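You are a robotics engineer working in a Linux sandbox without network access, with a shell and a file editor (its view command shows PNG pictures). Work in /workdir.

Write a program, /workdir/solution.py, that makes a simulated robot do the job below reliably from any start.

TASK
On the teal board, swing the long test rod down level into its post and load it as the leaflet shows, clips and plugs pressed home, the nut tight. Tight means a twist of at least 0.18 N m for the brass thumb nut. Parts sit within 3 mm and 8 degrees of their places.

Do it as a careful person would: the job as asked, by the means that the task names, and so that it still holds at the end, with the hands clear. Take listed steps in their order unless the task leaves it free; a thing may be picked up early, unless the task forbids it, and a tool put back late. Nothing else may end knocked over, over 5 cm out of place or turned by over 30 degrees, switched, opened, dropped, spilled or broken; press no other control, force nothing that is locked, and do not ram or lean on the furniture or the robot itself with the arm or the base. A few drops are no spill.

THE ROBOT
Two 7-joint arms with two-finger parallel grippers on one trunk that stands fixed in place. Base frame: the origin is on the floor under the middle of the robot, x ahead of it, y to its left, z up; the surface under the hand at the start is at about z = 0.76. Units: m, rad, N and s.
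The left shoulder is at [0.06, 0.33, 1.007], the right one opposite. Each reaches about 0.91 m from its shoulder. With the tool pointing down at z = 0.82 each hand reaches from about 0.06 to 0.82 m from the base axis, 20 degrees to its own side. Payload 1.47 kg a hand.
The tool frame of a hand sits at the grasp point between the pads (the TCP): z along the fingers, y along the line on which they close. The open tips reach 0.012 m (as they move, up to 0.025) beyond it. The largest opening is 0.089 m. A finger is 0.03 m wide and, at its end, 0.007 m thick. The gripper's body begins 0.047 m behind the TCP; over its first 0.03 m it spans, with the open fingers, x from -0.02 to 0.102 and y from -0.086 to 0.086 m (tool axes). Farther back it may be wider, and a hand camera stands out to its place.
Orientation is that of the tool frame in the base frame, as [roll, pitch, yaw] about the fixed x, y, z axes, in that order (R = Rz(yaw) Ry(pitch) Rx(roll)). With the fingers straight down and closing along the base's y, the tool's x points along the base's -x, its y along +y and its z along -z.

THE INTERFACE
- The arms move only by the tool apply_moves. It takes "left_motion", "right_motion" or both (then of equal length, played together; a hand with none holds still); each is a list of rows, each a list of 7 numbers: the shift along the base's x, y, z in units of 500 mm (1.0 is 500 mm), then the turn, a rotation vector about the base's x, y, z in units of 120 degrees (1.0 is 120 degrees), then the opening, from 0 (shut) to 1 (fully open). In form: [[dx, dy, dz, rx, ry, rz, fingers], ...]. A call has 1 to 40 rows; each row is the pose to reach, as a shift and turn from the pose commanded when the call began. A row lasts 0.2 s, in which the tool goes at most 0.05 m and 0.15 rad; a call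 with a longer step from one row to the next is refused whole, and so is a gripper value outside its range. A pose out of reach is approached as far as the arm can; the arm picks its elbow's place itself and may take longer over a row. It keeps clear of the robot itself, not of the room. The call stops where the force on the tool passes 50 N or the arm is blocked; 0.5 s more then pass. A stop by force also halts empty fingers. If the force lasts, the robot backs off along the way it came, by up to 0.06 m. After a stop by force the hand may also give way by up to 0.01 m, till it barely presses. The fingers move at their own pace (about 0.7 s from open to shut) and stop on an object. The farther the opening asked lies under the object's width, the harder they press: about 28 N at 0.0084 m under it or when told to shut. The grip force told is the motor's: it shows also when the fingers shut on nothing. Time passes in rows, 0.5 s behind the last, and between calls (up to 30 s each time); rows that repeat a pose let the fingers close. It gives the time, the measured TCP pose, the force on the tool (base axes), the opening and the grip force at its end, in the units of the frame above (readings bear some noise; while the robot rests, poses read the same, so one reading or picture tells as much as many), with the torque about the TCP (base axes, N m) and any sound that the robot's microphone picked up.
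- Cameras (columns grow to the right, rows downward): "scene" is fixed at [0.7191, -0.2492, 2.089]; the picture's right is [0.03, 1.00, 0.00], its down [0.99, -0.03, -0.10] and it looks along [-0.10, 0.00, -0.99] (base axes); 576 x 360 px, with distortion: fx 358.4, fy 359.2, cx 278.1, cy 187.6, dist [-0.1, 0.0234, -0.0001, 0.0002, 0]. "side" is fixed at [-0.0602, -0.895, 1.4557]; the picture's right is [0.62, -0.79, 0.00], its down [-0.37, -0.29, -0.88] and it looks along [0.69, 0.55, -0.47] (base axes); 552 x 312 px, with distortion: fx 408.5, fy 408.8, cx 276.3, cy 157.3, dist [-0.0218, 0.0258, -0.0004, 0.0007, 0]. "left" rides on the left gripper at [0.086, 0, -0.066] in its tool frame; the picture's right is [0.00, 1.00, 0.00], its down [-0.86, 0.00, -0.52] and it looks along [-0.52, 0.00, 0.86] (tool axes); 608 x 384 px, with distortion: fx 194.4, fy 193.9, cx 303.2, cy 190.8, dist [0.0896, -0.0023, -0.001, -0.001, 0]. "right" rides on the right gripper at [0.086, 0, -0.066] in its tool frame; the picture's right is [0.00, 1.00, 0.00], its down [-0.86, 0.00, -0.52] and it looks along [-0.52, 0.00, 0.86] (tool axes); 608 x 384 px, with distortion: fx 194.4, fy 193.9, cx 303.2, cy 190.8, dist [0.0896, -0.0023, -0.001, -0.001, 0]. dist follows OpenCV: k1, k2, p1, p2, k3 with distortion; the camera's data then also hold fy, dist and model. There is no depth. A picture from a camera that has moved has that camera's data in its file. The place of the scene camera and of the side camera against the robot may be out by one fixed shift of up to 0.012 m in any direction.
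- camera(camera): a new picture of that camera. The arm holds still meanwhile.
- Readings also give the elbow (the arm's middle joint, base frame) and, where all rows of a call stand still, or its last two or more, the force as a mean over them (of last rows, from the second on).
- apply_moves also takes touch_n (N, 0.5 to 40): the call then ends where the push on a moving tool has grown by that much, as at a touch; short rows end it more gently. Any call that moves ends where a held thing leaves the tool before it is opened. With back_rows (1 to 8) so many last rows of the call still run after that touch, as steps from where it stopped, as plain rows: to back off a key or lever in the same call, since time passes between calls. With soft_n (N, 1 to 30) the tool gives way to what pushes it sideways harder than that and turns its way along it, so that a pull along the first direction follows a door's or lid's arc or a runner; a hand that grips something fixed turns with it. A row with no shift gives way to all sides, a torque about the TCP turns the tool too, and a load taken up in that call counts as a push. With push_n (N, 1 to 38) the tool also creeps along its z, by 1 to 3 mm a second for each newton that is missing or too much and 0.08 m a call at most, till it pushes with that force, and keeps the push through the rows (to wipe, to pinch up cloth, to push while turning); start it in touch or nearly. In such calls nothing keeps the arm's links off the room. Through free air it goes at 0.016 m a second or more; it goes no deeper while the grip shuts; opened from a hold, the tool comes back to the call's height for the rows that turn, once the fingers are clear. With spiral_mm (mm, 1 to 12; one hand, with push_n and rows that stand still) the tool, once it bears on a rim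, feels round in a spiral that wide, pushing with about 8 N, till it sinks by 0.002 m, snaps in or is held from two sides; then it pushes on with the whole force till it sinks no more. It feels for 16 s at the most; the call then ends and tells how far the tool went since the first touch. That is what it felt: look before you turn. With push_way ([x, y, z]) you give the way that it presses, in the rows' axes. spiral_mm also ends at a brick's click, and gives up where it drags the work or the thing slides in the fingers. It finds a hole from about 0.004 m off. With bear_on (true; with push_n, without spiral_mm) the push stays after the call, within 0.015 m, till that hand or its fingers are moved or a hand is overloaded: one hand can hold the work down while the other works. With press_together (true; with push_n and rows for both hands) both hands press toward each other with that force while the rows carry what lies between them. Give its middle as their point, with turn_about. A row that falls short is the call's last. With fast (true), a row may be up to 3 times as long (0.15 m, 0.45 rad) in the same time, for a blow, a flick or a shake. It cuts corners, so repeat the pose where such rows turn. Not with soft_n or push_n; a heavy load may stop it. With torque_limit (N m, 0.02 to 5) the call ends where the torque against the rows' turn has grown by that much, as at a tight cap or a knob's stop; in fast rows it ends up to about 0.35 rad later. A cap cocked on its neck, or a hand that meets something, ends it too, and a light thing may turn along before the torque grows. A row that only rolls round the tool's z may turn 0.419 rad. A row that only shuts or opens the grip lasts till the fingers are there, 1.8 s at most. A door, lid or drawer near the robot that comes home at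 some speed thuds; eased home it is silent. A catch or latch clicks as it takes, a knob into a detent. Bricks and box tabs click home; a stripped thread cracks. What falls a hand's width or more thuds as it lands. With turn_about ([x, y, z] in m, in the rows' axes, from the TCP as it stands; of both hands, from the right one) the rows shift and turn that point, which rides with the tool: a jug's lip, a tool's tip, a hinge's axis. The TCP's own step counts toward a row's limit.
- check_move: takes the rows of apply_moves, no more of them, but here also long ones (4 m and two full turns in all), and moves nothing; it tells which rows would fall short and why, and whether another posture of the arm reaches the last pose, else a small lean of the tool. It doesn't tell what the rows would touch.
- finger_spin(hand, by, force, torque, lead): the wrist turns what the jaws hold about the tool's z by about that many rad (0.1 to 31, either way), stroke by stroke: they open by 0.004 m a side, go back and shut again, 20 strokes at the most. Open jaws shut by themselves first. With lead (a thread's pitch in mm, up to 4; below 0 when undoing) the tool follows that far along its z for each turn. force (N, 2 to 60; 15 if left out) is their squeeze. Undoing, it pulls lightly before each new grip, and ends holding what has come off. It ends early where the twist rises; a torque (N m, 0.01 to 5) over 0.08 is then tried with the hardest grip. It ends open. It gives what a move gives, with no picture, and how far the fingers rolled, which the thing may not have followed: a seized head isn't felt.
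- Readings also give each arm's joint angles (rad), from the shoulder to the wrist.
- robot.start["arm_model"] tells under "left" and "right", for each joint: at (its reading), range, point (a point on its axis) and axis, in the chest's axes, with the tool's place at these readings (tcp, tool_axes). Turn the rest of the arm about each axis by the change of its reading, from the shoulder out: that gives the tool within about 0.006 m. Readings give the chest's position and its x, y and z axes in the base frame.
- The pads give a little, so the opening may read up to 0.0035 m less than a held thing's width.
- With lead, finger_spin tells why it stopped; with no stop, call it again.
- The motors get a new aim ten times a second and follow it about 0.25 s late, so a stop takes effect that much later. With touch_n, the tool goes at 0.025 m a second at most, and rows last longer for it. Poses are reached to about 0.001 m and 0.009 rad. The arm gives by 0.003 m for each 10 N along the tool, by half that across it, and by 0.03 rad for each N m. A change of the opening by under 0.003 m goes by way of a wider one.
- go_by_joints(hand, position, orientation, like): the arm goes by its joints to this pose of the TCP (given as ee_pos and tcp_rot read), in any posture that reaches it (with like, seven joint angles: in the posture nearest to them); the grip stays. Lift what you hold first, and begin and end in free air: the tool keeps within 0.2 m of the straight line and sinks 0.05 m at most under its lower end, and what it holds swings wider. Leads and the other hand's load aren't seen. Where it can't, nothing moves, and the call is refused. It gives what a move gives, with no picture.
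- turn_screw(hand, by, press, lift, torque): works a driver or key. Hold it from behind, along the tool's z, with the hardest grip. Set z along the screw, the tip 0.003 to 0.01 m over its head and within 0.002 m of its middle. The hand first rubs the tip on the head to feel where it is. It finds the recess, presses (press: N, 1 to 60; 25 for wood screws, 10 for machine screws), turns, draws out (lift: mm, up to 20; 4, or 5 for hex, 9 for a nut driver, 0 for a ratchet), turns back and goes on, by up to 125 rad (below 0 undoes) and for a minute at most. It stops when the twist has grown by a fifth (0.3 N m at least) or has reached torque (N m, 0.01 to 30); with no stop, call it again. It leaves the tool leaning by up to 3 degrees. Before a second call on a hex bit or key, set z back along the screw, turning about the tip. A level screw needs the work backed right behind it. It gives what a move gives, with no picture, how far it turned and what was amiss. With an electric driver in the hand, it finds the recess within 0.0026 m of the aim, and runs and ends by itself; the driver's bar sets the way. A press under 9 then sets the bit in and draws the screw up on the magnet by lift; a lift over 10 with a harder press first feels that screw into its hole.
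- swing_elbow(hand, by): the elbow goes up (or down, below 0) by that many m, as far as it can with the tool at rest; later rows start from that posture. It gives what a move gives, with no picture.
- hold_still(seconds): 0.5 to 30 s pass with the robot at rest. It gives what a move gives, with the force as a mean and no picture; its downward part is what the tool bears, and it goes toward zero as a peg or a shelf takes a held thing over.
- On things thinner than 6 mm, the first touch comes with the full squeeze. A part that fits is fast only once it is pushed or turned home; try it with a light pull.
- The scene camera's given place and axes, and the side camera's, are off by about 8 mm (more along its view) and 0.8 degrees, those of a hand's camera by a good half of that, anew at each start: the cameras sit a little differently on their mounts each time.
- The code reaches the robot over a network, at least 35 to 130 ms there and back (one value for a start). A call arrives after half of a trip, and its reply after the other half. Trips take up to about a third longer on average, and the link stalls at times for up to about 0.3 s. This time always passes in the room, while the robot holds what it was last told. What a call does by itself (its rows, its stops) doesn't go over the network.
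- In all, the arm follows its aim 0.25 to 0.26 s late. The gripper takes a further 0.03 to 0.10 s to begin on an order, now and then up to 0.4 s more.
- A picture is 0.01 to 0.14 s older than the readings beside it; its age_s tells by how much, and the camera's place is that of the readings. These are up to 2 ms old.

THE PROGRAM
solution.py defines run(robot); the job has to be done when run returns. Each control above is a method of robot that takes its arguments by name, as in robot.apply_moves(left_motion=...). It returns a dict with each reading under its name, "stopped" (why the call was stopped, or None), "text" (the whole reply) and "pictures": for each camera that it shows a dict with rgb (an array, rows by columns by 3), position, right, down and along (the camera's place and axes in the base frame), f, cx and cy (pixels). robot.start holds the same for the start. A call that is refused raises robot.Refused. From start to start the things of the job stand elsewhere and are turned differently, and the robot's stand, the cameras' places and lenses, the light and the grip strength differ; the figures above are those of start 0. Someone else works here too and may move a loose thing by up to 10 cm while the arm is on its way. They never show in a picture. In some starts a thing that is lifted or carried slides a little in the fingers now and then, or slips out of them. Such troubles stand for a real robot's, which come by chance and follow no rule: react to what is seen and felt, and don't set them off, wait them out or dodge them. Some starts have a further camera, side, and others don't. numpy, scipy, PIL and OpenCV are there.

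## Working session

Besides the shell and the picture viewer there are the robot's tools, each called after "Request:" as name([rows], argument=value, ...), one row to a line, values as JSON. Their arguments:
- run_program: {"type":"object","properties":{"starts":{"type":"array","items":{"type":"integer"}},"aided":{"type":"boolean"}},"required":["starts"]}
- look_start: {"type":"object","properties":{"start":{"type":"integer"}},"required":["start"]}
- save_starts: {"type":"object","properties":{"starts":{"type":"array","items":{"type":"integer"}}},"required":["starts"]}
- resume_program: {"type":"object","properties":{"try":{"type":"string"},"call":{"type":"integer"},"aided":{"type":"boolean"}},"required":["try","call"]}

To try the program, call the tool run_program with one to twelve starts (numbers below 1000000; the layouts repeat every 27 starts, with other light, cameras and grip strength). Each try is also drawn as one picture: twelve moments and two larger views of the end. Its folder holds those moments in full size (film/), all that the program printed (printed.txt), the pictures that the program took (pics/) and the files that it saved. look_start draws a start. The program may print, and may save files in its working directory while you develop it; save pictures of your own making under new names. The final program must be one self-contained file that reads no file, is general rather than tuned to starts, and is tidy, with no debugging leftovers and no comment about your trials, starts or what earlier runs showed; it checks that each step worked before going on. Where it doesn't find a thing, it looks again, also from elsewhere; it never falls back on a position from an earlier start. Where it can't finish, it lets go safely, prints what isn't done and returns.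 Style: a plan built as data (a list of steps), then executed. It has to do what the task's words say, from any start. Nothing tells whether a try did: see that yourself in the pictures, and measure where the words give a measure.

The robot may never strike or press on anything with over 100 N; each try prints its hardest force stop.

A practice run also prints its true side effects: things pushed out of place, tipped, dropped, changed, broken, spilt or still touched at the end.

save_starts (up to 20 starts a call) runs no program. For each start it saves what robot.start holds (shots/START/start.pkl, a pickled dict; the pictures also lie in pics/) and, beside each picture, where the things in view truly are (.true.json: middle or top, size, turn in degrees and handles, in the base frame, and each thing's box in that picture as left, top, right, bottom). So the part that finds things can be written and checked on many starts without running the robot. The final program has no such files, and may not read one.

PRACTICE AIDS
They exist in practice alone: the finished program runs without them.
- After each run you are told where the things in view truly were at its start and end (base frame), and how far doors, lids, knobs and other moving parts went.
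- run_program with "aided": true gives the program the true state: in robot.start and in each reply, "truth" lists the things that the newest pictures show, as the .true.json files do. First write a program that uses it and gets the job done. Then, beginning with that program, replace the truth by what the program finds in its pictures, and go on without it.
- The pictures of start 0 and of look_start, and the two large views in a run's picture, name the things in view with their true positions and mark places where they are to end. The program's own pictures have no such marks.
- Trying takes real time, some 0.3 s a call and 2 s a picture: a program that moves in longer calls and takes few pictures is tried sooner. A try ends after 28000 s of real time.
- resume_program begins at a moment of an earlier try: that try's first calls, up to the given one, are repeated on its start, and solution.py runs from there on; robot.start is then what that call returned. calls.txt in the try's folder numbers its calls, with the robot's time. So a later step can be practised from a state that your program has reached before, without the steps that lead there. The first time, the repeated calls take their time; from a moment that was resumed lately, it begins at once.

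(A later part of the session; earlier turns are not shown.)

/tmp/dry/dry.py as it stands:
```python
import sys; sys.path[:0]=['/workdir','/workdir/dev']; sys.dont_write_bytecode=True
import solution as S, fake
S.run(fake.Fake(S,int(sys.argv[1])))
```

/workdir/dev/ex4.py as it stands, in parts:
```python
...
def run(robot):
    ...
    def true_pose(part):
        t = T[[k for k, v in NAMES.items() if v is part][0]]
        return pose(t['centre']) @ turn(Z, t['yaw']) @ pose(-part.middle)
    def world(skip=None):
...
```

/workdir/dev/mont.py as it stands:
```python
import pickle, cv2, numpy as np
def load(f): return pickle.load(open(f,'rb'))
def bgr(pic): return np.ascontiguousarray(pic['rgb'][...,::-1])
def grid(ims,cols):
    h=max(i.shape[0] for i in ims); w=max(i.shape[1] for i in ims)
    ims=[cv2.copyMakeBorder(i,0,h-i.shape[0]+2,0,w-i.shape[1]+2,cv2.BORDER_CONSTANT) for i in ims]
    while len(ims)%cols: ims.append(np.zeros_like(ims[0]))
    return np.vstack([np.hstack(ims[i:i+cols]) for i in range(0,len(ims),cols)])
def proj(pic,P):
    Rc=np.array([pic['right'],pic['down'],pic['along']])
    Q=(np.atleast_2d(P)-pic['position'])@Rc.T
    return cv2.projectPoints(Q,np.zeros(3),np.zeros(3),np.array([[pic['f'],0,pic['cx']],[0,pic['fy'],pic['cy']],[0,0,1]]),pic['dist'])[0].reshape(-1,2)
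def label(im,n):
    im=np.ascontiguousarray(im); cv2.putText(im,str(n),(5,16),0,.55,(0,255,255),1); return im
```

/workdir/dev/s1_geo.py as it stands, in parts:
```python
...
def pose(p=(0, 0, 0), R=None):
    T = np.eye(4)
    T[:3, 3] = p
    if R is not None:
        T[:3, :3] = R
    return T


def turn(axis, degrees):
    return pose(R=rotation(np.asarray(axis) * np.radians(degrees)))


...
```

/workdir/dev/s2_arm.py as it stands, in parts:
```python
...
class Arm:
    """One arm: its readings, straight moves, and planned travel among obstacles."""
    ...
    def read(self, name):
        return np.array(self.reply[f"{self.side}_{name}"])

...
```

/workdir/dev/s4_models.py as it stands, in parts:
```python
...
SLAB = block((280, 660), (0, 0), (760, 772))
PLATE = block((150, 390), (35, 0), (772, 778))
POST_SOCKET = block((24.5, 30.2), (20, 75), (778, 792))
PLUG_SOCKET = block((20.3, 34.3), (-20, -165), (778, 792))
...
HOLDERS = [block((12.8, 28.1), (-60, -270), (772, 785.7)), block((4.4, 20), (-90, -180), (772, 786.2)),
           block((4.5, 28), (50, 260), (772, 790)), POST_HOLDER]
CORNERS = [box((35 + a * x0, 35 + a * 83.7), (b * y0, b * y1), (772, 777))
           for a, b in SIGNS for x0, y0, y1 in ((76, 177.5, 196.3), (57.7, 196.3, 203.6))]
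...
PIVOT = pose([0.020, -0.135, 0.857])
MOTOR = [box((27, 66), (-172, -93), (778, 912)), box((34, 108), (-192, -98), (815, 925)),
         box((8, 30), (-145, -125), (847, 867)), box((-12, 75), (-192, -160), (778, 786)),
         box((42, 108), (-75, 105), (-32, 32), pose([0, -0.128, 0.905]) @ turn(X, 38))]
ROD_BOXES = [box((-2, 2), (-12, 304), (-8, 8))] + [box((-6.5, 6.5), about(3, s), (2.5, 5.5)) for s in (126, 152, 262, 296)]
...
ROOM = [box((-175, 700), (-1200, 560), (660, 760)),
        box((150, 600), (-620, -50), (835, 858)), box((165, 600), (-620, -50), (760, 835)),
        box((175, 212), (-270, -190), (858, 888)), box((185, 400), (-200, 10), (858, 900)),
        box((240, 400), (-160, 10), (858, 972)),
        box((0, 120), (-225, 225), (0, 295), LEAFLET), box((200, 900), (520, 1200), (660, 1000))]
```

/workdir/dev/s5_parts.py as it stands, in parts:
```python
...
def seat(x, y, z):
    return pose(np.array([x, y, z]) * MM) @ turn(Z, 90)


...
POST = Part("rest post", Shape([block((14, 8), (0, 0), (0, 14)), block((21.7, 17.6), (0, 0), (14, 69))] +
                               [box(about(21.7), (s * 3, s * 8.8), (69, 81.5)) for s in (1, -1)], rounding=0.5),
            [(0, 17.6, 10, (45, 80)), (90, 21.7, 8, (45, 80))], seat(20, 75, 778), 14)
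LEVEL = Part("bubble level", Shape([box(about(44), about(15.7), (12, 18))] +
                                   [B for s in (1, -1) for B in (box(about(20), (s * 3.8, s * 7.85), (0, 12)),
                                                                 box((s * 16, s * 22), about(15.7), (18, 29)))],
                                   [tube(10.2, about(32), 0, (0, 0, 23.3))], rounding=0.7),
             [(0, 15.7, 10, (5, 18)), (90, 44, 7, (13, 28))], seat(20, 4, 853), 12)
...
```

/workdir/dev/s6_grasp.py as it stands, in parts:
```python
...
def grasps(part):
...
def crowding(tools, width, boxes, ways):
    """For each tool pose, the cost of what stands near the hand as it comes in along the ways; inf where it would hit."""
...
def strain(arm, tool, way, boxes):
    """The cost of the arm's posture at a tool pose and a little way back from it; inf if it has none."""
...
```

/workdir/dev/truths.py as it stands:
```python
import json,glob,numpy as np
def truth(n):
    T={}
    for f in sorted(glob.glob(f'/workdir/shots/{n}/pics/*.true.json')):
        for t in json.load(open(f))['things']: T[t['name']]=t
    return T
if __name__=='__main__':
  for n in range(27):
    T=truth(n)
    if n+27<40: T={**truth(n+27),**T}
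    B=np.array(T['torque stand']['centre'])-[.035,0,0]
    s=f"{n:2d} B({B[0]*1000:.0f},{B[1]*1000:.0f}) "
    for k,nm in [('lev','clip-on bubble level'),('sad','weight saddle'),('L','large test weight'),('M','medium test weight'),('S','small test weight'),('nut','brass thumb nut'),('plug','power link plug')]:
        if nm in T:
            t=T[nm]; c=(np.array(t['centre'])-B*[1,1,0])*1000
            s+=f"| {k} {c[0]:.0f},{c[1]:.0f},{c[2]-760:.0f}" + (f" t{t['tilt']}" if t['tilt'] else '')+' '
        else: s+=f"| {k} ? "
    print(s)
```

```bash
cd /workdir/dev && cat > t1.py <<'EOF'
from tools import *
from truths import truth
np.set_printoptions(precision=2, suppress=True, linewidth=200)
T=truth(10); print(T['clip-on bubble level'])
B=pose([.545,-.03,0])
st=load('/workdir/shots/10/start.pkl')
class Rb: start=st
L,R=Arm(Rb,'left',None),Arm(Rb,'right',None)
def world(rod): return np.concatenate([B @ np.array([SLAB, PLATE, POST_SOCKET, PLUG_SOCKET] + HOLDERS + CORNERS + MOTOR + ROOM), B @ PIVOT @ turn(X, rod) @ np.array(ROD_BOXES)])
for part,P,rod in [(POST,B@seat(30,-260,773),55),(LEVEL,pose([.661,-.338,.772])@turn(Z,T['clip-on bubble level']['yaw']),0)]:
    gs=[g for g in grasps(part) if g.kind[2]==0 and g.kind[3]==7 and -45<=g.kind[1]<=45]
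    for g in gs:
        pk=P@g.tool; e=[B@part.seat@S@g.tool for S in part.turns]
        print(part.name,g.kind,round(g.cost,2),crowding(pk,g.width,world(rod),-pk[:3,2]),crowding(e,g.width,world(rod),Z),[round(strain(a,pk,-pk[:3,2],world(rod)),2) for a in (L,R)],[[round(strain(a,x,Z,world(rod)),2) for x in e] for a in (L,R)])
EOF
python3 t1.py
```

```text
{'name': 'clip-on bubble level', 'centre': [0.661, -0.338, 0.786], 'size': [0.044, 0.016, 0.029], 'yaw': 46.0, 'tilt': 0, 'foot_top_z': [0.772, 0.801]}
rest post (0, -45, 0, 7) 1.14 [0.] [inf  0.] [inf, 0.0] [[inf, 0.0], [inf, inf]]
rest post (180, -45, 0, 7) 1.14 [inf] [ 0. inf] [inf, inf] [[0.0, inf], [inf, inf]]
rest post (0, -30, 0, 7) 1.06 [0.] [inf  0.] [inf, 0.0] [[inf, 0.0], [inf, inf]]
rest post (180, -30, 0, 7) 1.06 [inf] [ 0. inf] [inf, 0.0] [[0.0, inf], [inf, inf]]
rest post (0, -15, 0, 7) 1.03 [0.] [ inf 0.16] [inf, 0.0] [[inf, 0.0], [inf, inf]]
rest post (180, -15, 0, 7) 1.03 [inf] [0.16  inf] [inf, 0.0] [[0.0, inf], [inf, inf]]
rest post (0, 0, 0, 7) 1.0 [0.] [inf inf] [inf, 0.0] [[inf, inf], [inf, inf]]
rest post (180, 0, 0, 7) 1.0 [inf] [inf inf] [inf, 0.0] [[inf, inf], [inf, inf]]
rest post (0, 15, 0, 7) 1.03 [inf] [inf inf] [inf, 0.0] [[0.0, inf], [inf, inf]]
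rest post (180, 15, 0, 7) 1.03 [inf] [inf inf] [inf, 0.0] [[inf, 0.0], [inf, inf]]
rest post (0, 30, 0, 7) 1.06 [inf] [ 0. inf] [inf, 0.0] [[0.0, inf], [inf, inf]]
rest post (180, 30, 0, 7) 1.06 [0.] [inf  0.] [inf, 0.0] [[inf, 0.0], [inf, inf]]
rest post (0, 45, 0, 7) 1.14 [inf] [ 0. inf] [inf, inf] [[0.0, inf], [inf, inf]]
rest post (180, 45, 0, 7) 1.14 [0.] [inf  0.] [inf, 0.0] [[inf, 0.0], [inf, inf]]
rest post (90, -45, 0, 7) 1.03 [inf] [inf  0.] [inf, inf] [[inf, np.float64(0.7)], [inf, np.float64(0.48)]]
rest post (270, -45, 0, 7) 1.03 [0.] [ 0. inf] [np.float64(0.3), inf] [[np.float64(0.7), inf], [np.float64(0.48), inf]]
rest post (90, -30, 0, 7) 1.0 [inf] [0. 0.] [inf, np.float64(0.2)] [[inf, np.float64(0.82)], [inf, np.float64(0.43)]]
rest post (270, -30, 0, 7) 1.0 [0.11] [0. 0.] [inf, inf] [[np.float64(0.82), inf], [np.float64(0.43), inf]]
rest post (90, -15, 0, 7) 1.0 [inf] [inf inf] [inf, 0.0] [[inf, np.float64(0.04)], [inf, inf]]
rest post (270, -15, 0, 7) 1.0 [0.76] [inf inf] [inf, inf] [[np.float64(0.04), inf], [inf, inf]]
rest post (90, 0, 0, 7) 1.0 [inf] [inf inf] [inf, 0.0] [[inf, inf], [inf, inf]]
rest post (270, 0, 0, 7) 1.0 [inf] [inf inf] [inf, inf] [[inf, inf], [inf, inf]]
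rest post (90, 15, 0, 7) 1.0 [0.76] [inf inf] [inf, np.float64(0.53)] [[np.float64(0.04), inf], [inf, inf]]
rest post (270, 15, 0, 7) 1.0 [inf] [inf inf] [inf, inf] [[inf, np.float64(0.04)], [inf, inf]]
rest post (90, 30, 0, 7) 1.0 [0.11] [0. 0.] [inf, inf] [[np.float64(0.82), inf], [np.float64(0.43), inf]]
rest post (270, 30, 0, 7) 1.0 [inf] [0. 0.] [inf, inf] [[inf, np.float64(0.82)], [inf, np.float64(0.43)]]
rest post (90, 45, 0, 7) 1.03 [0.] [0. 0.] [np.float64(0.3), inf] [[np.float64(0.7), inf], [np.float64(0.47), inf]]
rest post (270, 45, 0, 7) 1.03 [inf] [0. 0.] [inf, inf] [[inf, np.float64(0.7)], [inf, np.float64(0.47)]]
bubble level (0, -45, 0, 7) 0.49 [inf] [inf inf] [inf, np.float64(0.08)] [[inf, 0.0], [0.0, inf]]
bubble level (180, -45, 0, 7) 0.49 [inf] [inf inf] [inf, inf] [[0.0, inf], [inf, 0.0]]
bubble level (0, -30, 0, 7) 0.34 [inf] [inf inf] [inf, np.float64(0.39)] [[inf, 0.0], [0.0, 0.0]]
bubble level (180, -30, 0, 7) 0.34 [inf] [inf inf] [inf, inf] [[0.0, inf], [0.0, 0.0]]
bubble level (0, -15, 0, 7) 0.29 [inf] [inf 0.9] [inf, np.float64(0.03)] [[0.0, 0.0], [0.0, 0.0]]
bubble level (180, -15, 0, 7) 0.29 [inf] [0.9 inf] [inf, 0.0] [[0.0, 0.0], [0.0, 0.0]]
bubble level (0, 0, 0, 7) 0.2 [inf] [inf inf] [inf, 0.0] [[0.0, 0.0], [0.0, 0.0]]
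bubble level (180, 0, 0, 7) 0.2 [inf] [inf inf] [inf, 0.0] [[0.0, 0.0], [0.0, 0.0]]
bubble level (0, 15, 0, 7) 0.29 [inf] [inf inf] [inf, 0.0] [[0.0, 0.0], [0.0, 0.0]]
bubble level (180, 15, 0, 7) 0.29 [inf] [inf inf] [inf, np.float64(0.03)] [[0.0, 0.0], [0.0, 0.0]]
bubble level (0, 30, 0, 7) 0.34 [inf] [inf inf] [inf, inf] [[0.0, inf], [0.0, 0.0]]
bubble level (180, 30, 0, 7) 0.34 [inf] [inf inf] [inf, np.float64(0.38)] [[inf, 0.0], [0.0, 0.0]]
bubble level (0, 45, 0, 7) 0.49 [inf] [inf inf] [inf, inf] [[0.0, inf], [inf, 0.0]]
bubble level (180, 45, 0, 7) 0.49 [inf] [inf inf] [inf, np.float64(0.06)] [[inf, 0.0], [0.0, inf]]
bubble level (90, -45, 0, 7) 0.34 [inf] [inf inf] [inf, inf] [[inf, np.float64(0.44)], [inf, np.float64(0.59)]]
bubble level (270, -45, 0, 7) 0.34 [inf] [inf inf] [inf, inf] [[np.float64(0.44), inf], [np.float64(0.59), inf]]
bubble level (90, -30, 0, 7) 0.34 [inf] [inf inf] [inf, inf] [[inf, np.float64(0.33)], [inf, np.float64(0.54)]]
bubble level (270, -30, 0, 7) 0.34 [inf] [inf inf] [inf, inf] [[np.float64(0.33), inf], [np.float64(0.54), inf]]
bubble level (90, -15, 0, 7) 0.34 [inf] [inf inf] [inf, 0.0] [[np.float64(0.27), 0.0], [0.0, 0.0]]
bubble level (270, -15, 0, 7) 0.34 [inf] [inf inf] [inf, np.float64(0.05)] [[0.0, np.float64(0.27)], [0.0, 0.0]]
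bubble level (90, 0, 0, 7) 0.4 [inf] [inf inf] [inf, 0.0] [[0.0, np.float64(0.13)], [0.0, np.float64(0.35)]]
bubble level (270, 0, 0, 7) 0.4 [inf] [inf inf] [inf, 0.0] [[np.float64(0.13), 0.0], [np.float64(0.35), 0.0]]
bubble level (90, 15, 0, 7) 0.34 [inf] [inf inf] [inf, np.float64(0.05)] [[0.0, np.float64(0.37)], [0.0, np.float64(0.6)]]
bubble level (270, 15, 0, 7) 0.34 [inf] [inf inf] [inf, np.float64(0.12)] [[np.float64(0.37), 0.0], [np.float64(0.6), 0.0]]
bubble level (90, 30, 0, 7) 0.34 [inf] [inf inf] [inf, inf] [[np.float64(0.32), inf], [np.float64(0.54), inf]]
bubble level (270, 30, 0, 7) 0.34 [inf] [inf inf] [inf, inf] [[inf, np.float64(0.32)], [inf, np.float64(0.54)]]
bubble level (90, 45, 0, 7) 0.34 [inf] [inf inf] [inf, inf] [[np.float64(0.43), inf], [np.float64(0.59), inf]]
bubble level (270, 45, 0, 7) 0.34 [inf] [inf inf] [inf, inf] [[inf, np.float64(0.43)], [inf, np.float64(0.59)]]
```

```bash
cd /workdir && python3 - <<'EOF'
s=open('dev/ex4.py').read()
s=s.replace("return pose(t['centre']) @ turn(Z, t['yaw']) @ pose(-part.middle)","return pose(t['centre']) @ (turn(Y, -t['tilt']) if part.is_round else turn(Z, t['yaw'])) @ pose(-part.middle)")
open('dev/ex4.py','w').write(s)
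s=open('dev/s5_parts.py').read()
s=s.replace("[(0, 17.6, 10, (45, 80)), (90, 21.7, 8, (45, 80))]","[(0, 17.6, 10, (55, 75)), (90, 21.7, 8, (55, 75))]")
open('dev/s5_parts.py','w').write(s)
EOF
cat dev/s1_geo.py dev/s2_arm.py dev/s3_vis.py dev/s4_models.py dev/s5_parts.py dev/s6_grasp.py dev/plan4.txt dev/ex4.py > solution.py; cd /tmp/dry; time python3 dry.py 12 2>&1 | grep -v '^\[' | grep -v truth | tail -40
```

```text
rest post right 1.3 (180, -30, 0, 14) plan s 0.7
{'name': 'long test rod', 'centre': [0.515, -0.08, 0.977], 'handles': [[0.515, -0.058, 1.008]], 'moves': 'turns', 'axis': [1.0, 0.0, 0.0], 'pivot': [0.515, -0.165, 0.857], 'now': 54.8, 'shut_open': [0.0, 55.0], 'box': [125, 199, 149, 328]}
bubble level right 1.98 (90, 15, -5, 5) plan s 0.8
weight saddle right 1.26 (0, 0, 0, 10) plan s 0.4
large weight left 1.58 (0, 0, 0, 3.5) plan s 1.5
medium weight left 1.67 (0, 0, 0, 3.5) plan s 1.5
small weight left 2.56 (0, 0, 0, 2) plan s 2.0
thumb nut right 0.86 (0, 0, 0, 5) plan s 1.5
{'name': 'brass thumb nut', 'centre': [0.395, -0.007, 0.779], 'size': [0.025, 0.025, 0.014], 'yaw': 86.0, 'tilt': 0, 'foot_top_z': [0.772, 0.786], 'box': [206, 137, 220, 149]}
{'name': 'brass thumb nut', 'centre': [0.395, -0.007, 0.779], 'size': [0.025, 0.025, 0.014], 'yaw': 86.0, 'tilt': 0, 'foot_top_z': [0.772, 0.786], 'box': [206, 137, 220, 149]}
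{'name': 'brass thumb nut', 'centre': [0.395, -0.007, 0.779], 'size': [0.025, 0.025, 0.014], 'yaw': 86.0, 'tilt': 0, 'foot_top_z': [0.772, 0.786], 'box': [206, 137, 220, 149]}
{'name': 'brass thumb nut', 'centre': [0.395, -0.007, 0.779], 'size': [0.025, 0.025, 0.014], 'yaw': 86.0, 'tilt': 0, 'foot_top_z': [0.772, 0.786], 'box': [206, 137, 220, 149]}
power plug right 2.69 (270, -15, 0, 7) plan s 1.6
real	0m29.140s
user	0m28.958s
sys	0m0.363s
```

Request:
run_program(starts=[12,39], aided=true)

```text
start 12: the program crashed; ended at 305 s after 157 calls; force stops 0; side effects: rg large is still touched; picture: runs/006_start12/film.png
truly, at the start (base frame, m): large test weight middle [0.493, 0.345, 0.766], turned 166.0 degrees; medium test weight middle [0.621, 0.252, 0.777], turned -133.0 degrees; small test weight middle [0.35, -0.245, 0.774], turned 103.0 degrees; forked rest post middle [0.525, -0.29, 0.814], turned -90.0 degrees; weight saddle middle [0.373, 0.246, 0.807], turned -2.0 degrees; brass thumb nut middle [0.395, -0.007, 0.779], turned 86.0 degrees; clip-on bubble level middle [0.411, 0.094, 0.786], turned -94.0 degrees; power link plug middle [0.504, -0.39, 0.778], turned 154.0 degrees; long test rod middle [0.515, -0.08, 0.977], turned to 54.8 degrees (shut 0.0, open 55.0); torque stand middle [0.53, -0.03, 0.882], turned -90.0 degrees; torque test kit board middle [0.495, -0.03, 0.775], turned -90.0 degrees; red motor switch middle [0.688, -0.26, 0.878], turned to 12.0 degrees (shut -12.0, open 12.0); black switch box middle [0.688, -0.26, 0.865], turned -90.0 degrees; red battery lead middle [0.743, -0.1, 0.88]
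truly, at the end (base frame, m): large test weight middle [0.516, 0.115, 0.88], turned -134.0 degrees; medium test weight middle [0.621, 0.252, 0.777], turned -133.0 degrees; small test weight middle [0.35, -0.245, 0.774], turned 103.0 degrees; forked rest post middle [0.515, 0.045, 0.82], turned 90.0 degrees; weight saddle middle [0.515, 0.115, 0.884], turned -90.0 degrees; brass thumb nut middle [0.395, -0.007, 0.779], turned 86.0 degrees; clip-on bubble level middle [0.515, -0.025, 0.868], turned 90.0 degrees; power link plug middle [0.504, -0.39, 0.778], turned 154.0 degrees; long test rod middle [0.515, -0.018, 0.857], turned to -0.1 degrees (shut 0.0, open 55.0); torque test kit board middle [0.495, -0.03, 0.775], turned -90.0 degrees; torque stand middle [0.53, -0.03, 0.882], turned -90.0 degrees; torque test leaflet middle [0.76, 0.25, 0.893], turned -90.0 degrees; red battery lead middle [0.743, -0.1, 0.88]; red crocodile clip middle [0.809, -0.128, 0.963], turned -85.0 degrees; lead battery middle [0.843, -0.131, 0.908], turned -85.0 degrees; red motor switch middle [0.688, -0.26, 0.878], turned to 12.0 degrees (shut -12.0, open 12.0)
truly, parts that move: long test rod turns from 0 (shut) to 55 (open) degrees: 54.8 at the start, -0.1 to 54.8 on the way, -0.1 at the end; red motor switch turns from -12 (shut) to 12 (open) degrees: 12 at the start, 12 to 12 on the way, 12 at the end
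ft joints allow a turn about the tool's z of: [2.967, -3.142]
[293.5] touch: stop=stopped in row 4 (left hand): the force on the tool changed by as much as was asked; the commanded pose now lies on the row's line, as far along as the tool got F=[ 0.4  1.2 -0.9] T=[ 0.02  0.01 -0.01] open=52.0 grip=27.7 [-0.3  -0.36 44.8  -2.02 -1.15  0.8 ]
      | left joints allow a turn about the tool's z of: [2.967, -3.142] / stopped in row 4 (left hand): the force on the tool changed by as much as was asked; the commanded pose now lies on the row's line, as far along as the tool got
[304.0] spiral: stop=stopped in row 3 (left hand): it sank and bears again, or is held from two sides; the commanded pose is now the measured one F=[-0.3  0.6  1. ] T=[ 0.02 -0.02  0.03] open=52.0 grip=28.4 [ 1.    0.44  0.2   3.45  8.4  -3.19]
      | left joints allow a turn about the tool's z of: [3.142, -3.142] / the left tool went since the first touch: [0.001, 0.0002, 0.0] / stopped in row 3 (left hand): it sank and bears again, or is held from two sides; the commanded pose is now the measured one
[304.9] touch2: stop=stopped in row 2 (left hand): the force on the tool changed by as much as was asked; the commanded pose now lies on the row's line, as far along as the tool got F=[ 0.3  0.3 -1.8] T=[-0.01  0.01  0.01] open=52.0 grip=28.0 [ 0.7   0.34  0.3   4.44 10.13 -3.19]
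      | left joints allow a turn about the tool's z of: [3.142, -3.142] / stopped in row 2 (left hand): the force on the tool changed by as much as was asked; the commanded pose now lies on the row's line, as far along as the tool got
Traceback (most recent call last):
  File "solution.py", line 904, in run
    exec(PLAN, dict(globals(), **locals()))
    ~~~~^^^^^^^^^^^^^^^^^^^^^^^^^^^^^^^^^^^
  File "<string>", line 45, in <module>
  File "<string>", line 19, in insert
  File "solution.py", line 233, in rows
    self.reply = self.robot.apply_moves(**{f"{self.side}_motion": rows}, **options)
                 ~~~~~~~~~~~~~~~~~~~~~~^^^^^^^^^^^^^^^^^^^^^^^^^^^^^^^^^^^^^^^^^^^^
Refused: 0 is not a number from 1 to 38

start 39: the program crashed; ended at 324 s after 162 calls; force stops 0; side effects: rg saddle is still touched; picture: runs/006_start39/film.png
truly, at the start (base frame, m): large test weight middle [0.493, 0.345, 0.766], turned 166.0 degrees; medium test weight middle [0.621, 0.252, 0.777], turned -133.0 degrees; small test weight middle [0.35, -0.245, 0.774], turned 103.0 degrees; forked rest post middle [0.525, -0.29, 0.814], turned -90.0 degrees; weight saddle middle [0.373, 0.246, 0.807], turned -2.0 degrees; brass thumb nut middle [0.395, -0.007, 0.779], turned 86.0 degrees; clip-on bubble level middle [0.411, 0.094, 0.786], turned -94.0 degrees; power link plug middle [0.504, -0.39, 0.778], turned 154.0 degrees; long test rod middle [0.515, -0.08, 0.977], turned to 54.8 degrees (shut 0.0, open 55.0); torque stand middle [0.53, -0.03, 0.882], turned -90.0 degrees; torque test kit board middle [0.495, -0.03, 0.775], turned -90.0 degrees; red battery lead middle [0.743, -0.1, 0.88]; red motor switch middle [0.688, -0.26, 0.878], turned to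 12.0 degrees (shut -12.0, open 12.0)
truly, at the end (base frame, m): large test weight middle [0.522, 0.334, 0.766], turned 163.0 degrees; medium test weight middle [0.621, 0.252, 0.777], turned -133.0 degrees; small test weight middle [0.35, -0.245, 0.774], turned 103.0 degrees; forked rest post middle [0.515, 0.045, 0.82], turned 90.0 degrees; weight saddle middle [0.515, 0.115, 0.884], turned -89.0 degrees; brass thumb nut middle [0.395, -0.007, 0.779], turned 86.0 degrees; clip-on bubble level middle [0.515, -0.025, 0.868], turned 90.0 degrees; power link plug middle [0.504, -0.39, 0.778], turned 154.0 degrees; long test rod middle [0.515, -0.018, 0.857], turned to -0.1 degrees (shut 0.0, open 55.0); torque test kit board middle [0.495, -0.03, 0.775], turned -90.0 degrees; torque stand middle [0.53, -0.03, 0.882], turned -90.0 degrees; torque test leaflet middle [0.76, 0.25, 0.893], turned -90.0 degrees; red battery lead middle [0.743, -0.1, 0.88]; red crocodile clip middle [0.809, -0.128, 0.963], turned -85.0 degrees; lead battery middle [0.843, -0.131, 0.908], turned -85.0 degrees; red motor switch middle [0.688, -0.26, 0.878], turned to 12.0 degrees (shut -12.0, open 12.0)
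truly, parts that move: long test rod turns from 0 (shut) to 55 (open) degrees: 54.8 at the start, -0.1 to 54.8 on the way, -0.1 at the end; red motor switch turns from -12 (shut) to 12 (open) degrees: 12 at the start, 12 to 12 on the way, 12 at the end; yellow pointer turns from 0 (shut) to 140 (open) degrees: 97 at the start, 97 to 97 on the way, 97 at the end
0.0 grip=18.4 [-1.6   0.4  23.11  1.77 10.94 -0.37]
      | left joints allow a turn about the tool's z of: [5.934, -0.873]
[304.8] hover: stop=None F=[-0.7  0.7 -0.3] T=[0.   0.01 0.  ] open=0.0 grip=18.1 [ 0.19 -0.1  52.3   2.01  3.46 -2.01]
      | left joints allow a turn about the tool's z of: [3.665, -2.967]
[306.2] touch: stop=stopped in row 4 (left hand): the force on the tool changed by as much as was asked; the commanded pose now lies on the row's line, as far along as the tool got F=[0.2 0.4 1.4] T=[-0.01 -0.03  0.  ] open=0.0 grip=18.3 [-0.61 -0.5  44.7   2.01  3.46 -2.01]
      | left joints allow a turn about the tool's z of: [3.665, -2.967] / stopped in row 4 (left hand): the force on the tool changed by as much as was asked; the commanded pose now lies on the row's line, as far along as the tool got
[323.3] spiral: stop=None F=[1.1 0.3 8.6] T=[ 0.01 -0.02  0.  ] open=0.0 grip=18.6 [-0.91 -0.4  44.6  -2.27 -7.93  2.01]
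      | left joints allow a turn about the tool's z of: [3.665, -2.967] / the left tool went since the first touch: [-0.0003, 0.0001, 0.0]
[324.3] touch2: stop=stopped in row 2 (left hand): the force on the tool changed by as much as was asked; the commanded pose now lies on the row's line, as far along as the tool got F=[ 0.  -0.5  0.4] T=[-0.02  0.04  0.01] open=0.0 grip=17.9 [-2.11  0.9  44.8   0.5   0.87  1.99]
      | left joints allow a turn about the tool's z of: [3.665, -2.967] / stopped in row 2 (left hand): the force on the tool changed by as much as was asked; the commanded pose now lies on the row's line, as far along as the tool got
Traceback (most recent call last):
  File "solution.py", line 904, in run
    exec(PLAN, dict(globals(), **locals()))
    ~~~~^^^^^^^^^^^^^^^^^^^^^^^^^^^^^^^^^^^
  File "<string>", line 45, in <module>
  File "<string>", line 19, in insert
  File "solution.py", line 233, in rows
    self.reply = self.robot.apply_moves(**{f"{self.side}_motion": rows}, **options)
                 ~~~~~~~~~~~~~~~~~~~~~~^^^^^^^^^^^^^^^^^^^^^^^^^^^^^^^^^^^^^^^^^^^^
Refused: 0 is not a number from 1 to 38
```

```bash
cd /workdir && cut -c1-330 runs/006_start12/printed.txt | sed -e 's/left joints allow[^/]*\/\?//; s/right joints allow[^/]*\/\?//; s/; the commanded pose now lies on the row.s line, as far along as the tool got//; s/the force on the tool changed by as much as was asked/TOUCH/' | grep -v '^      | *$' | head -120; ls -la --time-style=full-iso runs/006_start12 runs/006_start39 | grep -E 'Rov0|large_over|printed'
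```

```text
rest post right 1.3 (180, -30, 0, 14) plan s 0.6
[71.2] at part: stop=None F=[-0.5 -0.4  0.3] T=[-0.01  0.01  0.01] open=31.8 grip=0.0 [ 0.    0.35  0.04 -1.6  -3.11  0.  ]
[72.7] closed: stop=None F=[-0.4  0.5 -0.4] T=[-0.02  0.03  0.  ] open=17.8 grip=27.7 [-0.3   0.15  0.34  1.4   1.38  0.59]
[74.9] lifted: stop=None F=[-0.3  0.1 -0.7] T=[-0.01  0.   -0.02] open=17.8 grip=27.8 [-0.2   0.05 25.34  0.4   1.38  0.59]
[124.8] hover: stop=None F=[ 0.2  0.8 -1.2] T=[0.   0.01 0.  ] open=17.8 grip=28.3 [-0.1   0.7  22.05 -0.   -7.79  4.92]
[126.8] touch: stop=stopped in row 7 (right hand): TOUCH F=[ 0.8 -0.1 -0.6] T=[ 0.02 -0.08 -0.03] open=17.8 grip=27.6 [-0.4  -0.5   1.35  0.    0.87 -7.09]
      |  heard: snap / stopped in row 7 (right hand): TOUCH
[129.0] push 6: stop=None F=[-2.6 -2.8  7.2] T=[-0.07 -0.01 -0.02] open=17.8 grip=28.0 [-0.3  -0.4   1.35  0.    0.87 -7.09]
[131.2] push 12: stop=None F=[-4.9 -4.2 12. ] T=[-0.15  0.16  0.  ] open=17.8 grip=27.8 [-0.3  -0.4   1.25  0.   -0.   -6.59]
[133.4] push 20: stop=None F=[-6.1 -5.7 19.2] T=[-0.22  0.23 -0.03] open=17.8 grip=27.8 [-0.2  -0.3   1.25 -2.    0.01 -6.59]
[135.6] opened: stop=None F=[-0.2  0.3  0.3] T=[0.   0.02 0.03] open=31.6 grip=0.0 
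   truth [ 20.    75.   779.25] {'name': 'forked rest post', 'centre': [0.515, 0.045, 0.82], 'size': [0.022, 0.018, 0.081], 'yaw': 90.0, 'tilt': 0, 'foot_top_z': [0.779, 0.86]}
[146.8] at rod: stop=None F=[-0.2  0.   0.4] T=[ 0.01 -0.01  0.01] open=24.0 grip=0.1 [-0.1   0.62  1.12  1.56 -3.8  -4.19]
[148.3] closed: stop=None F=[ 0.9 -0.3  0.6] T=[-0.07  0.01 -0.04] open=4.8 grip=26.5 
[150.7] rod 40: stop=None F=[0.  1.3 3.7] T=[-0.07  0.13 -0.07] open=4.8 grip=27.6 [-0.3  -0.03  2.6  -0.13 -8.11 -6.6 ]
[153.1] rod 20: stop=None F=[0.8 2.2 3.4] T=[-0.37  0.06 -0.03] open=4.8 grip=26.9 [  0.     1.31   1.75 -10.06  -8.09  -2.69]
[155.5] rod 6: stop=None F=[2.4 4.6 1.7] T=[-0.16 -0.01  0.01] open=4.8 grip=27.4 [ 0.2   1.47  2.26 -6.72 -8.55 -0.67]
[158.7] rod down: stop=stopped in row 12 (right hand): TOUCH F=[0.5 0.4 1.4] T=[ 0.02  0.02 -0.01] open=4.8 grip=27.0 [  0.1    2.     0.75 -10.    -5.59   0.23]
      |  stopped in row 12 (right hand): TOUCH
[160.1] opened: stop=None F=[ 0.7 -0.1  0. ] T=[-0.01 -0.01 -0.03] open=19.7 grip=0.1 
{'name': 'long test rod', 'centre': [0.515, -0.018, 0.857], 'handles': [[0.515, 0.02, 0.857]], 'moves': 'turns', 'axis': [1.0, 0.0, 0.0], 'pivot': [0.515, -0.165, 0.857], 'now': -0.1, 'shut_open': [0.0, 55.0]}
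bubble level right 1.98 (90, 15, -5, 5) plan s 0.7
[186.5] at part: stop=None F=[-0.4 -0.5  0.3] T=[-0.03  0.02 -0.01] open=57.9 grip=0.1 [ 0.09 -0.53 -0.72 -0.56  0.24  1.37]
[188.0] closed: stop=None F=[-0.4  0.2  0.1] T=[-0.04 -0.01  0.02] open=44.2 grip=27.5 [ 0.09 -0.63 -0.82 -0.56  0.24  1.37]
[190.2] lifted: stop=None F=[ 0.3  1.2 -0.3] T=[0.02 0.   0.  ] open=44.2 grip=27.7 [ 0.39 -0.03 24.38 -0.56  0.24  1.37]
[203.6] hover: stop=None F=[-0.4  0.4 -0.7] T=[ 0.02 -0.01  0.02] open=44.2 grip=27.9 [-0.33 -0.32 20.    3.86  4.01  3.81]
[205.6] touch: stop=stopped in row 6 (right hand): TOUCH F=[ 0.5  0.3 -0.4] T=[-0.16 -0.04  0.02] open=44.2 grip=27.7 [-0.03  0.28 -0.4  -4.05 -2.99 -6.31]
      |  heard: snap / stopped in row 6 (right hand): TOUCH
[207.8] push 6: stop=None F=[-3.2 -0.4  5.8] T=[-0.41 -0.12 -0.07] open=44.2 grip=28.0 [-0.23  0.38 -0.7  -5.98 -7.99 -7.85]
[210.0] push 12: stop=None F=[-4.9 -3.7 10.4] T=[-0.41 -0.05  0.04] open=44.2 grip=27.6 [-0.23  0.38 -0.8  -2.11 -8.   -3.79]
[212.2] push 20: stop=None F=[-9.1 -6.8 19.7] T=[-0.33  0.07  0.07] open=44.1 grip=28.2 [ -0.23   0.28  -0.9    2.87 -10.01  -5.43]
[214.0] opened: stop=None F=[ 0.9 -0.6 -0.4] T=[-0.01  0.02 -0.01] open=58.3 grip=0.0 
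   truth [ 20.    5.  853.5] {'name': 'clip-on bubble level', 'centre': [0.515, -0.025, 0.868], 'size': [0.044, 0.016, 0.029], 'yaw': 90.0, 'tilt': 0, 'foot_top_z': [0.853, 0.882]}
weight saddle right 1.26 (0, 0, 0, 10) plan s 0.5
[232.2] at part: stop=None F=[1.5 0.7 0.7] T=[-0.01  0.01  0.02] open=36.2 grip=0.0 [ 0.5  -0.1  -0.16  0.59 -0.02  5.31]
[233.9] closed: stop=None F=[-0.7 -0.2 -0.9] T=[ 0.05  0.01 -0.03] open=21.7 grip=27.5 [ 0.5  -0.1  -0.06 -0.59  0.02 -3.69]
[236.1] lifted: stop=None F=[-0.5 -0.8 -0.8] T=[-0.01 -0.02  0.  ] open=21.7 grip=27.9 [ 0.4  -1.   24.44 -0.59  0.02 -3.69]
[246.1] hover: stop=None F=[ 1.1 -0.2 -0.6] T=[ 0.01 -0.01  0.  ] open=21.7 grip=27.9 [-0.62 -0.5  24.79  3.97 -7.2  -1.12]
[248.2] touch: stop=stopped in row 7 (right hand): TOUCH F=[ 0.5  1.5 -1.2] T=[0.02 0.01 0.05] open=21.7 grip=28.0 [ 0.18  1.3   1.69 -2.01 -2.18 -0.11]
      |  heard: snap / stopped in row 7 (right hand): TOUCH
[250.4] push 6: stop=None F=[-2.5 -1.1  5.3] T=[-0.04  0.13  0.03] open=21.7 grip=27.9 [ 0.28  1.3   1.49 -2.01 -2.18 -0.11]
[252.6] push 12: stop=None F=[-4.  -4.4 10.9] T=[-0.14  0.2   0.03] open=21.7 grip=27.7 [ 0.28  1.3   1.49 -2.01 -4.18  1.89]
[254.8] push 12: stop=None F=[-4.7 -4.9 13.2] T=[-0.16  0.19  0.1 ] open=21.7 grip=27.9 [ 0.38  1.3   1.39 -2.01 -4.18  1.89]
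[256.6] opened: stop=None F=[ 0.5 -0.1 -0.3] T=[ 0.    0.   -0.02] open=36.2 grip=0.0 
   truth [ 20.   145.   849.19] {'name': 'weight saddle', 'centre': [0.515, 0.115, 0.884], 'size': [0.028, 0.022, 0.069], 'yaw': -90.0, 'tilt': 0, 'foot_top_z': [0.849, 0.919]}
large weight left 1.58 (0, 0, 0, 3.5) plan s 1.8
[278.7] at part: stop=None F=[-0.6 -0.2  0.4] T=[-0.03 -0.01  0.05] open=64.1 grip=0.1 [ 0.2   0.4   0.21 -0.    0.41  4.8 ]
[280.2] closed: stop=None F=[-0.3  0.8 -0.3] T=[-0.01  0.03  0.01] open=52.0 grip=27.8 [ 0.3   0.4   0.31 -0.    0.41  4.8 ]
[282.4] lifted: stop=None F=[ 0.1 -0.2 -1.4] T=[ 0.02  0.01 -0.02] open=52.0 grip=27.8 [-0.1   0.9  25.11  0.   -1.59  4.8 ]
[292.1] hover: stop=None F=[-0.1 -0.8 -2. ] T=[0.01 0.01 0.  ] open=52.0 grip=27.6 [-0.3   0.04 52.5  -2.02 -1.15  0.8 ]
[293.5] touch: stop=stopped in row 4 (left hand): TOUCH F=[ 0.4  1.2 -0.9] T=[ 0.02  0.01 -0.01] open=52.0 grip=27.7 [-0.3  -0.36 44.8  -2.02 -1.15  0.8 ]
      |  stopped in row 4 (left hand): TOUCH
[304.0] spiral: stop=stopped in row 3 (left hand): it sank and bears again, or is held from two sides; the commanded pose is now the measured one F=[-0.3  0.6  1. ] T=[ 0.02 -0.02  0.03] open=52.0 grip=28.4 [ 1.    0.44  0.2   3.45  8.4  -3.19]
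      |  the left tool went since the first touch: [0.001, 0.0002, 0.0] / stopped in row 3 (left hand): it sank and bears again, or is held from two sides; the commanded pose is now the measured one
[304.9] touch2: stop=stopped in row 2 (left hand): TOUCH F=[ 0.3  0.3 -1.8] T=[-0.01  0.01  0.01] open=52.0 grip=28.0 [ 0.7   0.34  0.3   4.44 10.13 -3.19]
      |  stopped in row 2 (left hand): TOUCH
Traceback (most recent call last):
  File "solution.py", line 904, in run
    exec(PLAN, dict(globals(), **locals()))
    ~~~~^^^^^^^^^^^^^^^^^^^^^^^^^^^^^^^^^^^
  File "<string>", line 45, in <module>
  File "<string>", line 19, in insert
  File "solution.py", line 233, in rows
    self.reply = self.robot.apply_moves(**{f"{self.side}_motion": rows}, **options)
                 ~~~~~~~~~~~~~~~~~~~~~~^^^^^^^^^^^^^^^^^^^^^^^^^^^^^^^^^^^^^^^^^^^^
Refused: 0 is not a number from 1 to 38
-rw-r--r-- 1 agent agent  704226 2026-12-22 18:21:28.022217638 +0000 Rov0.pkl
-rw-r--r-- 1 agent agent  704088 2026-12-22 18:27:12.806649101 +0000 large_over.pkl
-rw-r--r-- 1 agent agent   12014 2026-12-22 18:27:39.726827773 +0000 printed.txt
-rw-r--r-- 1 agent agent  704226 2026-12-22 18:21:30.456171381 +0000 Rov0.pkl
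-rw-r--r-- 1 agent agent  704088 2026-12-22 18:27:54.558547517 +0000 large_over.pkl
-rw-r--r-- 1 agent agent   13790 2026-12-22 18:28:18.221365523 +0000 printed.txt
```

```bash
cd /workdir && cut -c1-330 runs/006_start39/printed.txt | sed -e 's/left joints allow[^/]*\/\?//; s/right joints allow[^/]*\/\?//; s/; the commanded pose now lies on the row.s line, as far along as the tool got//; s/the force on the tool changed by as much as was asked/TOUCH/' | grep -v '^      | *$' | grep -E 'touch|spiral|push|rod|closed|\|' | cut -c1-220 | head -70
```

```text
[71.9] closed: stop=None F=[0.1 0.3 0.1] T=[0.   0.04 0.01] open=17.8 grip=23.0 [0.5  0.65 0.44 3.39 3.12 7.6 ]
[124.4] touch: stop=stopped in row 3 (right hand): TOUCH F=[-0.6  0.2  0.9] T=[0.   0.   0.01] open=17.8 grip=22.6 [-0.   -0.8  16.25  1.97  4.5   0.8 ]
      |  stopped in row 3 (right hand): TOUCH
[128.8] spiral: stop=stopped in row 3 (right hand): it sank and bears again, or is held from two sides; the commanded pose is now the measured one F=[-0.7  0.4  0.6] T=[ 0.   -0.02  0.  ] open=17.8 grip=21.9 [ 0.6   0.1 
      |  the right tool went since the first touch: [0.0006, 0.0005, -0.0134] / heard: snap / stopped in row 3 (right hand): it sank and bears again, or is held from two sides; the commanded pose is now the measured one
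[129.8] touch2: stop=stopped in row 2 (right hand): TOUCH F=[-0.3 -0.9  0.3] T=[0.08 0.   0.  ] open=17.8 grip=22.8 [ 0.6   0.1   2.85 20.99  1.83 -3.58]
      |  stopped in row 2 (right hand): TOUCH
[131.9] push 6: stop=None F=[-1.9 -2.5  5.8] T=[ 0.06  0.11 -0.03] open=17.8 grip=23.6 [ 0.7   0.3   2.75 16.99  1.8  -5.58]
[134.1] push 12: stop=None F=[-3.8 -3.1 10.4] T=[ 0.    0.16 -0.01] open=17.8 grip=23.1 [ 0.7   0.4   2.75 14.99  1.8  -4.59]
[136.3] push 20: stop=None F=[-6.8 -6.5 19.2] T=[-0.13  0.25 -0.03] open=17.8 grip=22.9 [ 0.8   0.5   2.75 14.    0.06 -3.59]
[148.4] at rod: stop=None F=[-0.2 -0.7 -0.4] T=[0.   0.02 0.02] open=24.2 grip=0.1 [ 0.4   1.52  0.62 -3.44 -2.08  2.27]
[149.9] closed: stop=None F=[-2.3 -0.8  0.5] T=[-0.01  0.05  0.  ] open=4.5 grip=22.4 
[152.2] rod 40: stop=None F=[-1.6  1.5  3.4] T=[-0.26  0.02  0.03] open=4.5 grip=22.2 [-0.3   0.97  1.2  -3.13 -2.76 -0.1 ]
[154.6] rod 20: stop=None F=[0.2 1.3 2.6] T=[-0.27  0.    0.08] open=4.5 grip=22.2 [-0.4   1.51  0.35 -8.07 -6.2  -2.03]
[157.0] rod 6: stop=None F=[1.6 2.7 2. ] T=[-0.18 -0.04  0.01] open=4.5 grip=22.0 [-0.4   1.67  0.46 -6.71 -5.57  1.64]
[159.9] rod down: stop=stopped in row 11 (right hand): TOUCH F=[2.  2.9 0.5] T=[ 0.06  0.01 -0.03] open=4.5 grip=21.9 [-0.5   1.5  -0.05 -7.   -3.6   1.22]
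      |  heard: snap / stopped in row 11 (right hand): TOUCH
{'name': 'long test rod', 'centre': [0.515, -0.018, 0.857], 'handles': [[0.515, 0.02, 0.857]], 'moves': 'turns', 'axis': [1.0, 0.0, 0.0], 'pivot': [0.515, -0.165, 0.857], 'now': -0.1, 'shut_open': [0.0, 55.0]}
[188.9] closed: stop=None F=[ 0.5 -1.1  0.7] T=[0.   0.03 0.03] open=44.0 grip=22.8 [ 0.49  0.17 -0.32  1.41 -1.9  -0.19]
[206.0] touch: stop=stopped in row 5 (right hand): TOUCH F=[-0.7  1.1 -0.3] T=[ 0.02 -0.15 -0.05] open=44.0 grip=22.8 [-0.19  1.11  3.2   3.08  2.    2.6 ]
      |  heard: snap / stopped in row 5 (right hand): TOUCH
[208.2] push 6: stop=None F=[-6.2 -0.7  5.9] T=[ 0.06 -0.09 -0.17] open=44.0 grip=22.7 [-0.09  1.11  3.1   6.95  1.99 -2.38]
[210.3] push 12: stop=None F=[-8.6 -0.5 11.9] T=[-0.01  0.01 -0.29] open=44.0 grip=22.3 [-0.19  1.21  3.    6.94 -0.02 -5.37]
[212.5] push 20: stop=None F=[-11.5  -5.5  18.3] T=[-0.11  0.06 -0.21] open=44.0 grip=22.4 [-0.09  1.21  2.7   6.93 -3.02 -3.36]
[234.3] closed: stop=None F=[ 0.4  0.3 -0.1] T=[0.   0.04 0.01] open=22.0 grip=23.2 [ 0.1  -0.5   0.44  7.65  1.76  7.31]
[247.6] touch: stop=stopped in row 4 (right hand): TOUCH F=[-0.3 -0.2 -0.1] T=[-0.02  0.06  0.  ] open=22.0 grip=23.2 [ 0.1  -0.88 14.19  4.98  3.04 -0.1 ]
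      |  stopped in row 4 (right hand): TOUCH
[250.8] spiral: stop=stopped in row 3 (right hand): it sank and bears again, or is held from two sides; the commanded pose is now the measured one F=[-0.2  0.8  1.9] T=[0.02 0.02 0.02] open=22.0 grip=23.0 [ 0.1   0.92  1
      |  the right tool went since the first touch: [0.0001, 0.0006, -0.0008] / heard: snap / stopped in row 3 (right hand): it sank and bears again, or is held from two sides; the commanded pose is now the measured one
[251.8] touch2: stop=stopped in row 2 (right hand): TOUCH F=[0.5 0.  1. ] T=[0.01 0.01 0.04] open=22.0 grip=22.6 [ 0.1   0.92  1.19  1.01 -0.99  1.89]
      |  stopped in row 2 (right hand): TOUCH
[254.0] push 6: stop=None F=[-1.5 -1.6  4. ] T=[-0.02  0.08  0.03] open=22.0 grip=23.1 [ 0.2   0.92  1.09  1.01 -0.99  1.89]
[256.2] push 12: stop=None F=[-3.7 -3.1 11.5] T=[-0.12  0.16  0.03] open=22.0 grip=22.9 [ 0.2   0.92  1.09  1.01 -0.99  1.89]
[258.3] push 12: stop=None F=[-3.4 -4.4 12.3] T=[-0.1   0.13  0.02] open=22.0 grip=23.2 [ 0.2   0.92  0.99  1.01 -0.99  1.89]
[291.9] closed: stop=None F=[-1.8 -1.3  5.8] T=[-0.1  -0.01 -0.04] open=22.0 grip=17.2 [-2.2   0.    0.11 -1.82 11.17 -1.37]
[306.2] touch: stop=stopped in row 4 (left hand): TOUCH F=[0.2 0.4 1.4] T=[-0.01 -0.03  0.  ] open=0.0 grip=18.3 [-0.61 -0.5  44.7   2.01  3.46 -2.01]
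      |  stopped in row 4 (left hand): TOUCH
[323.3] spiral: stop=None F=[1.1 0.3 8.6] T=[ 0.01 -0.02  0.  ] open=0.0 grip=18.6 [-0.91 -0.4  44.6  -2.27 -7.93  2.01]
      |  the left tool went since the first touch: [-0.0003, 0.0001, 0.0]
[324.3] touch2: stop=stopped in row 2 (left hand): TOUCH F=[ 0.  -0.5  0.4] T=[-0.02  0.04  0.01] open=0.0 grip=17.9 [-2.11  0.9  44.8   0.5   0.87  1.99]
      |  stopped in row 2 (left hand): TOUCH
```

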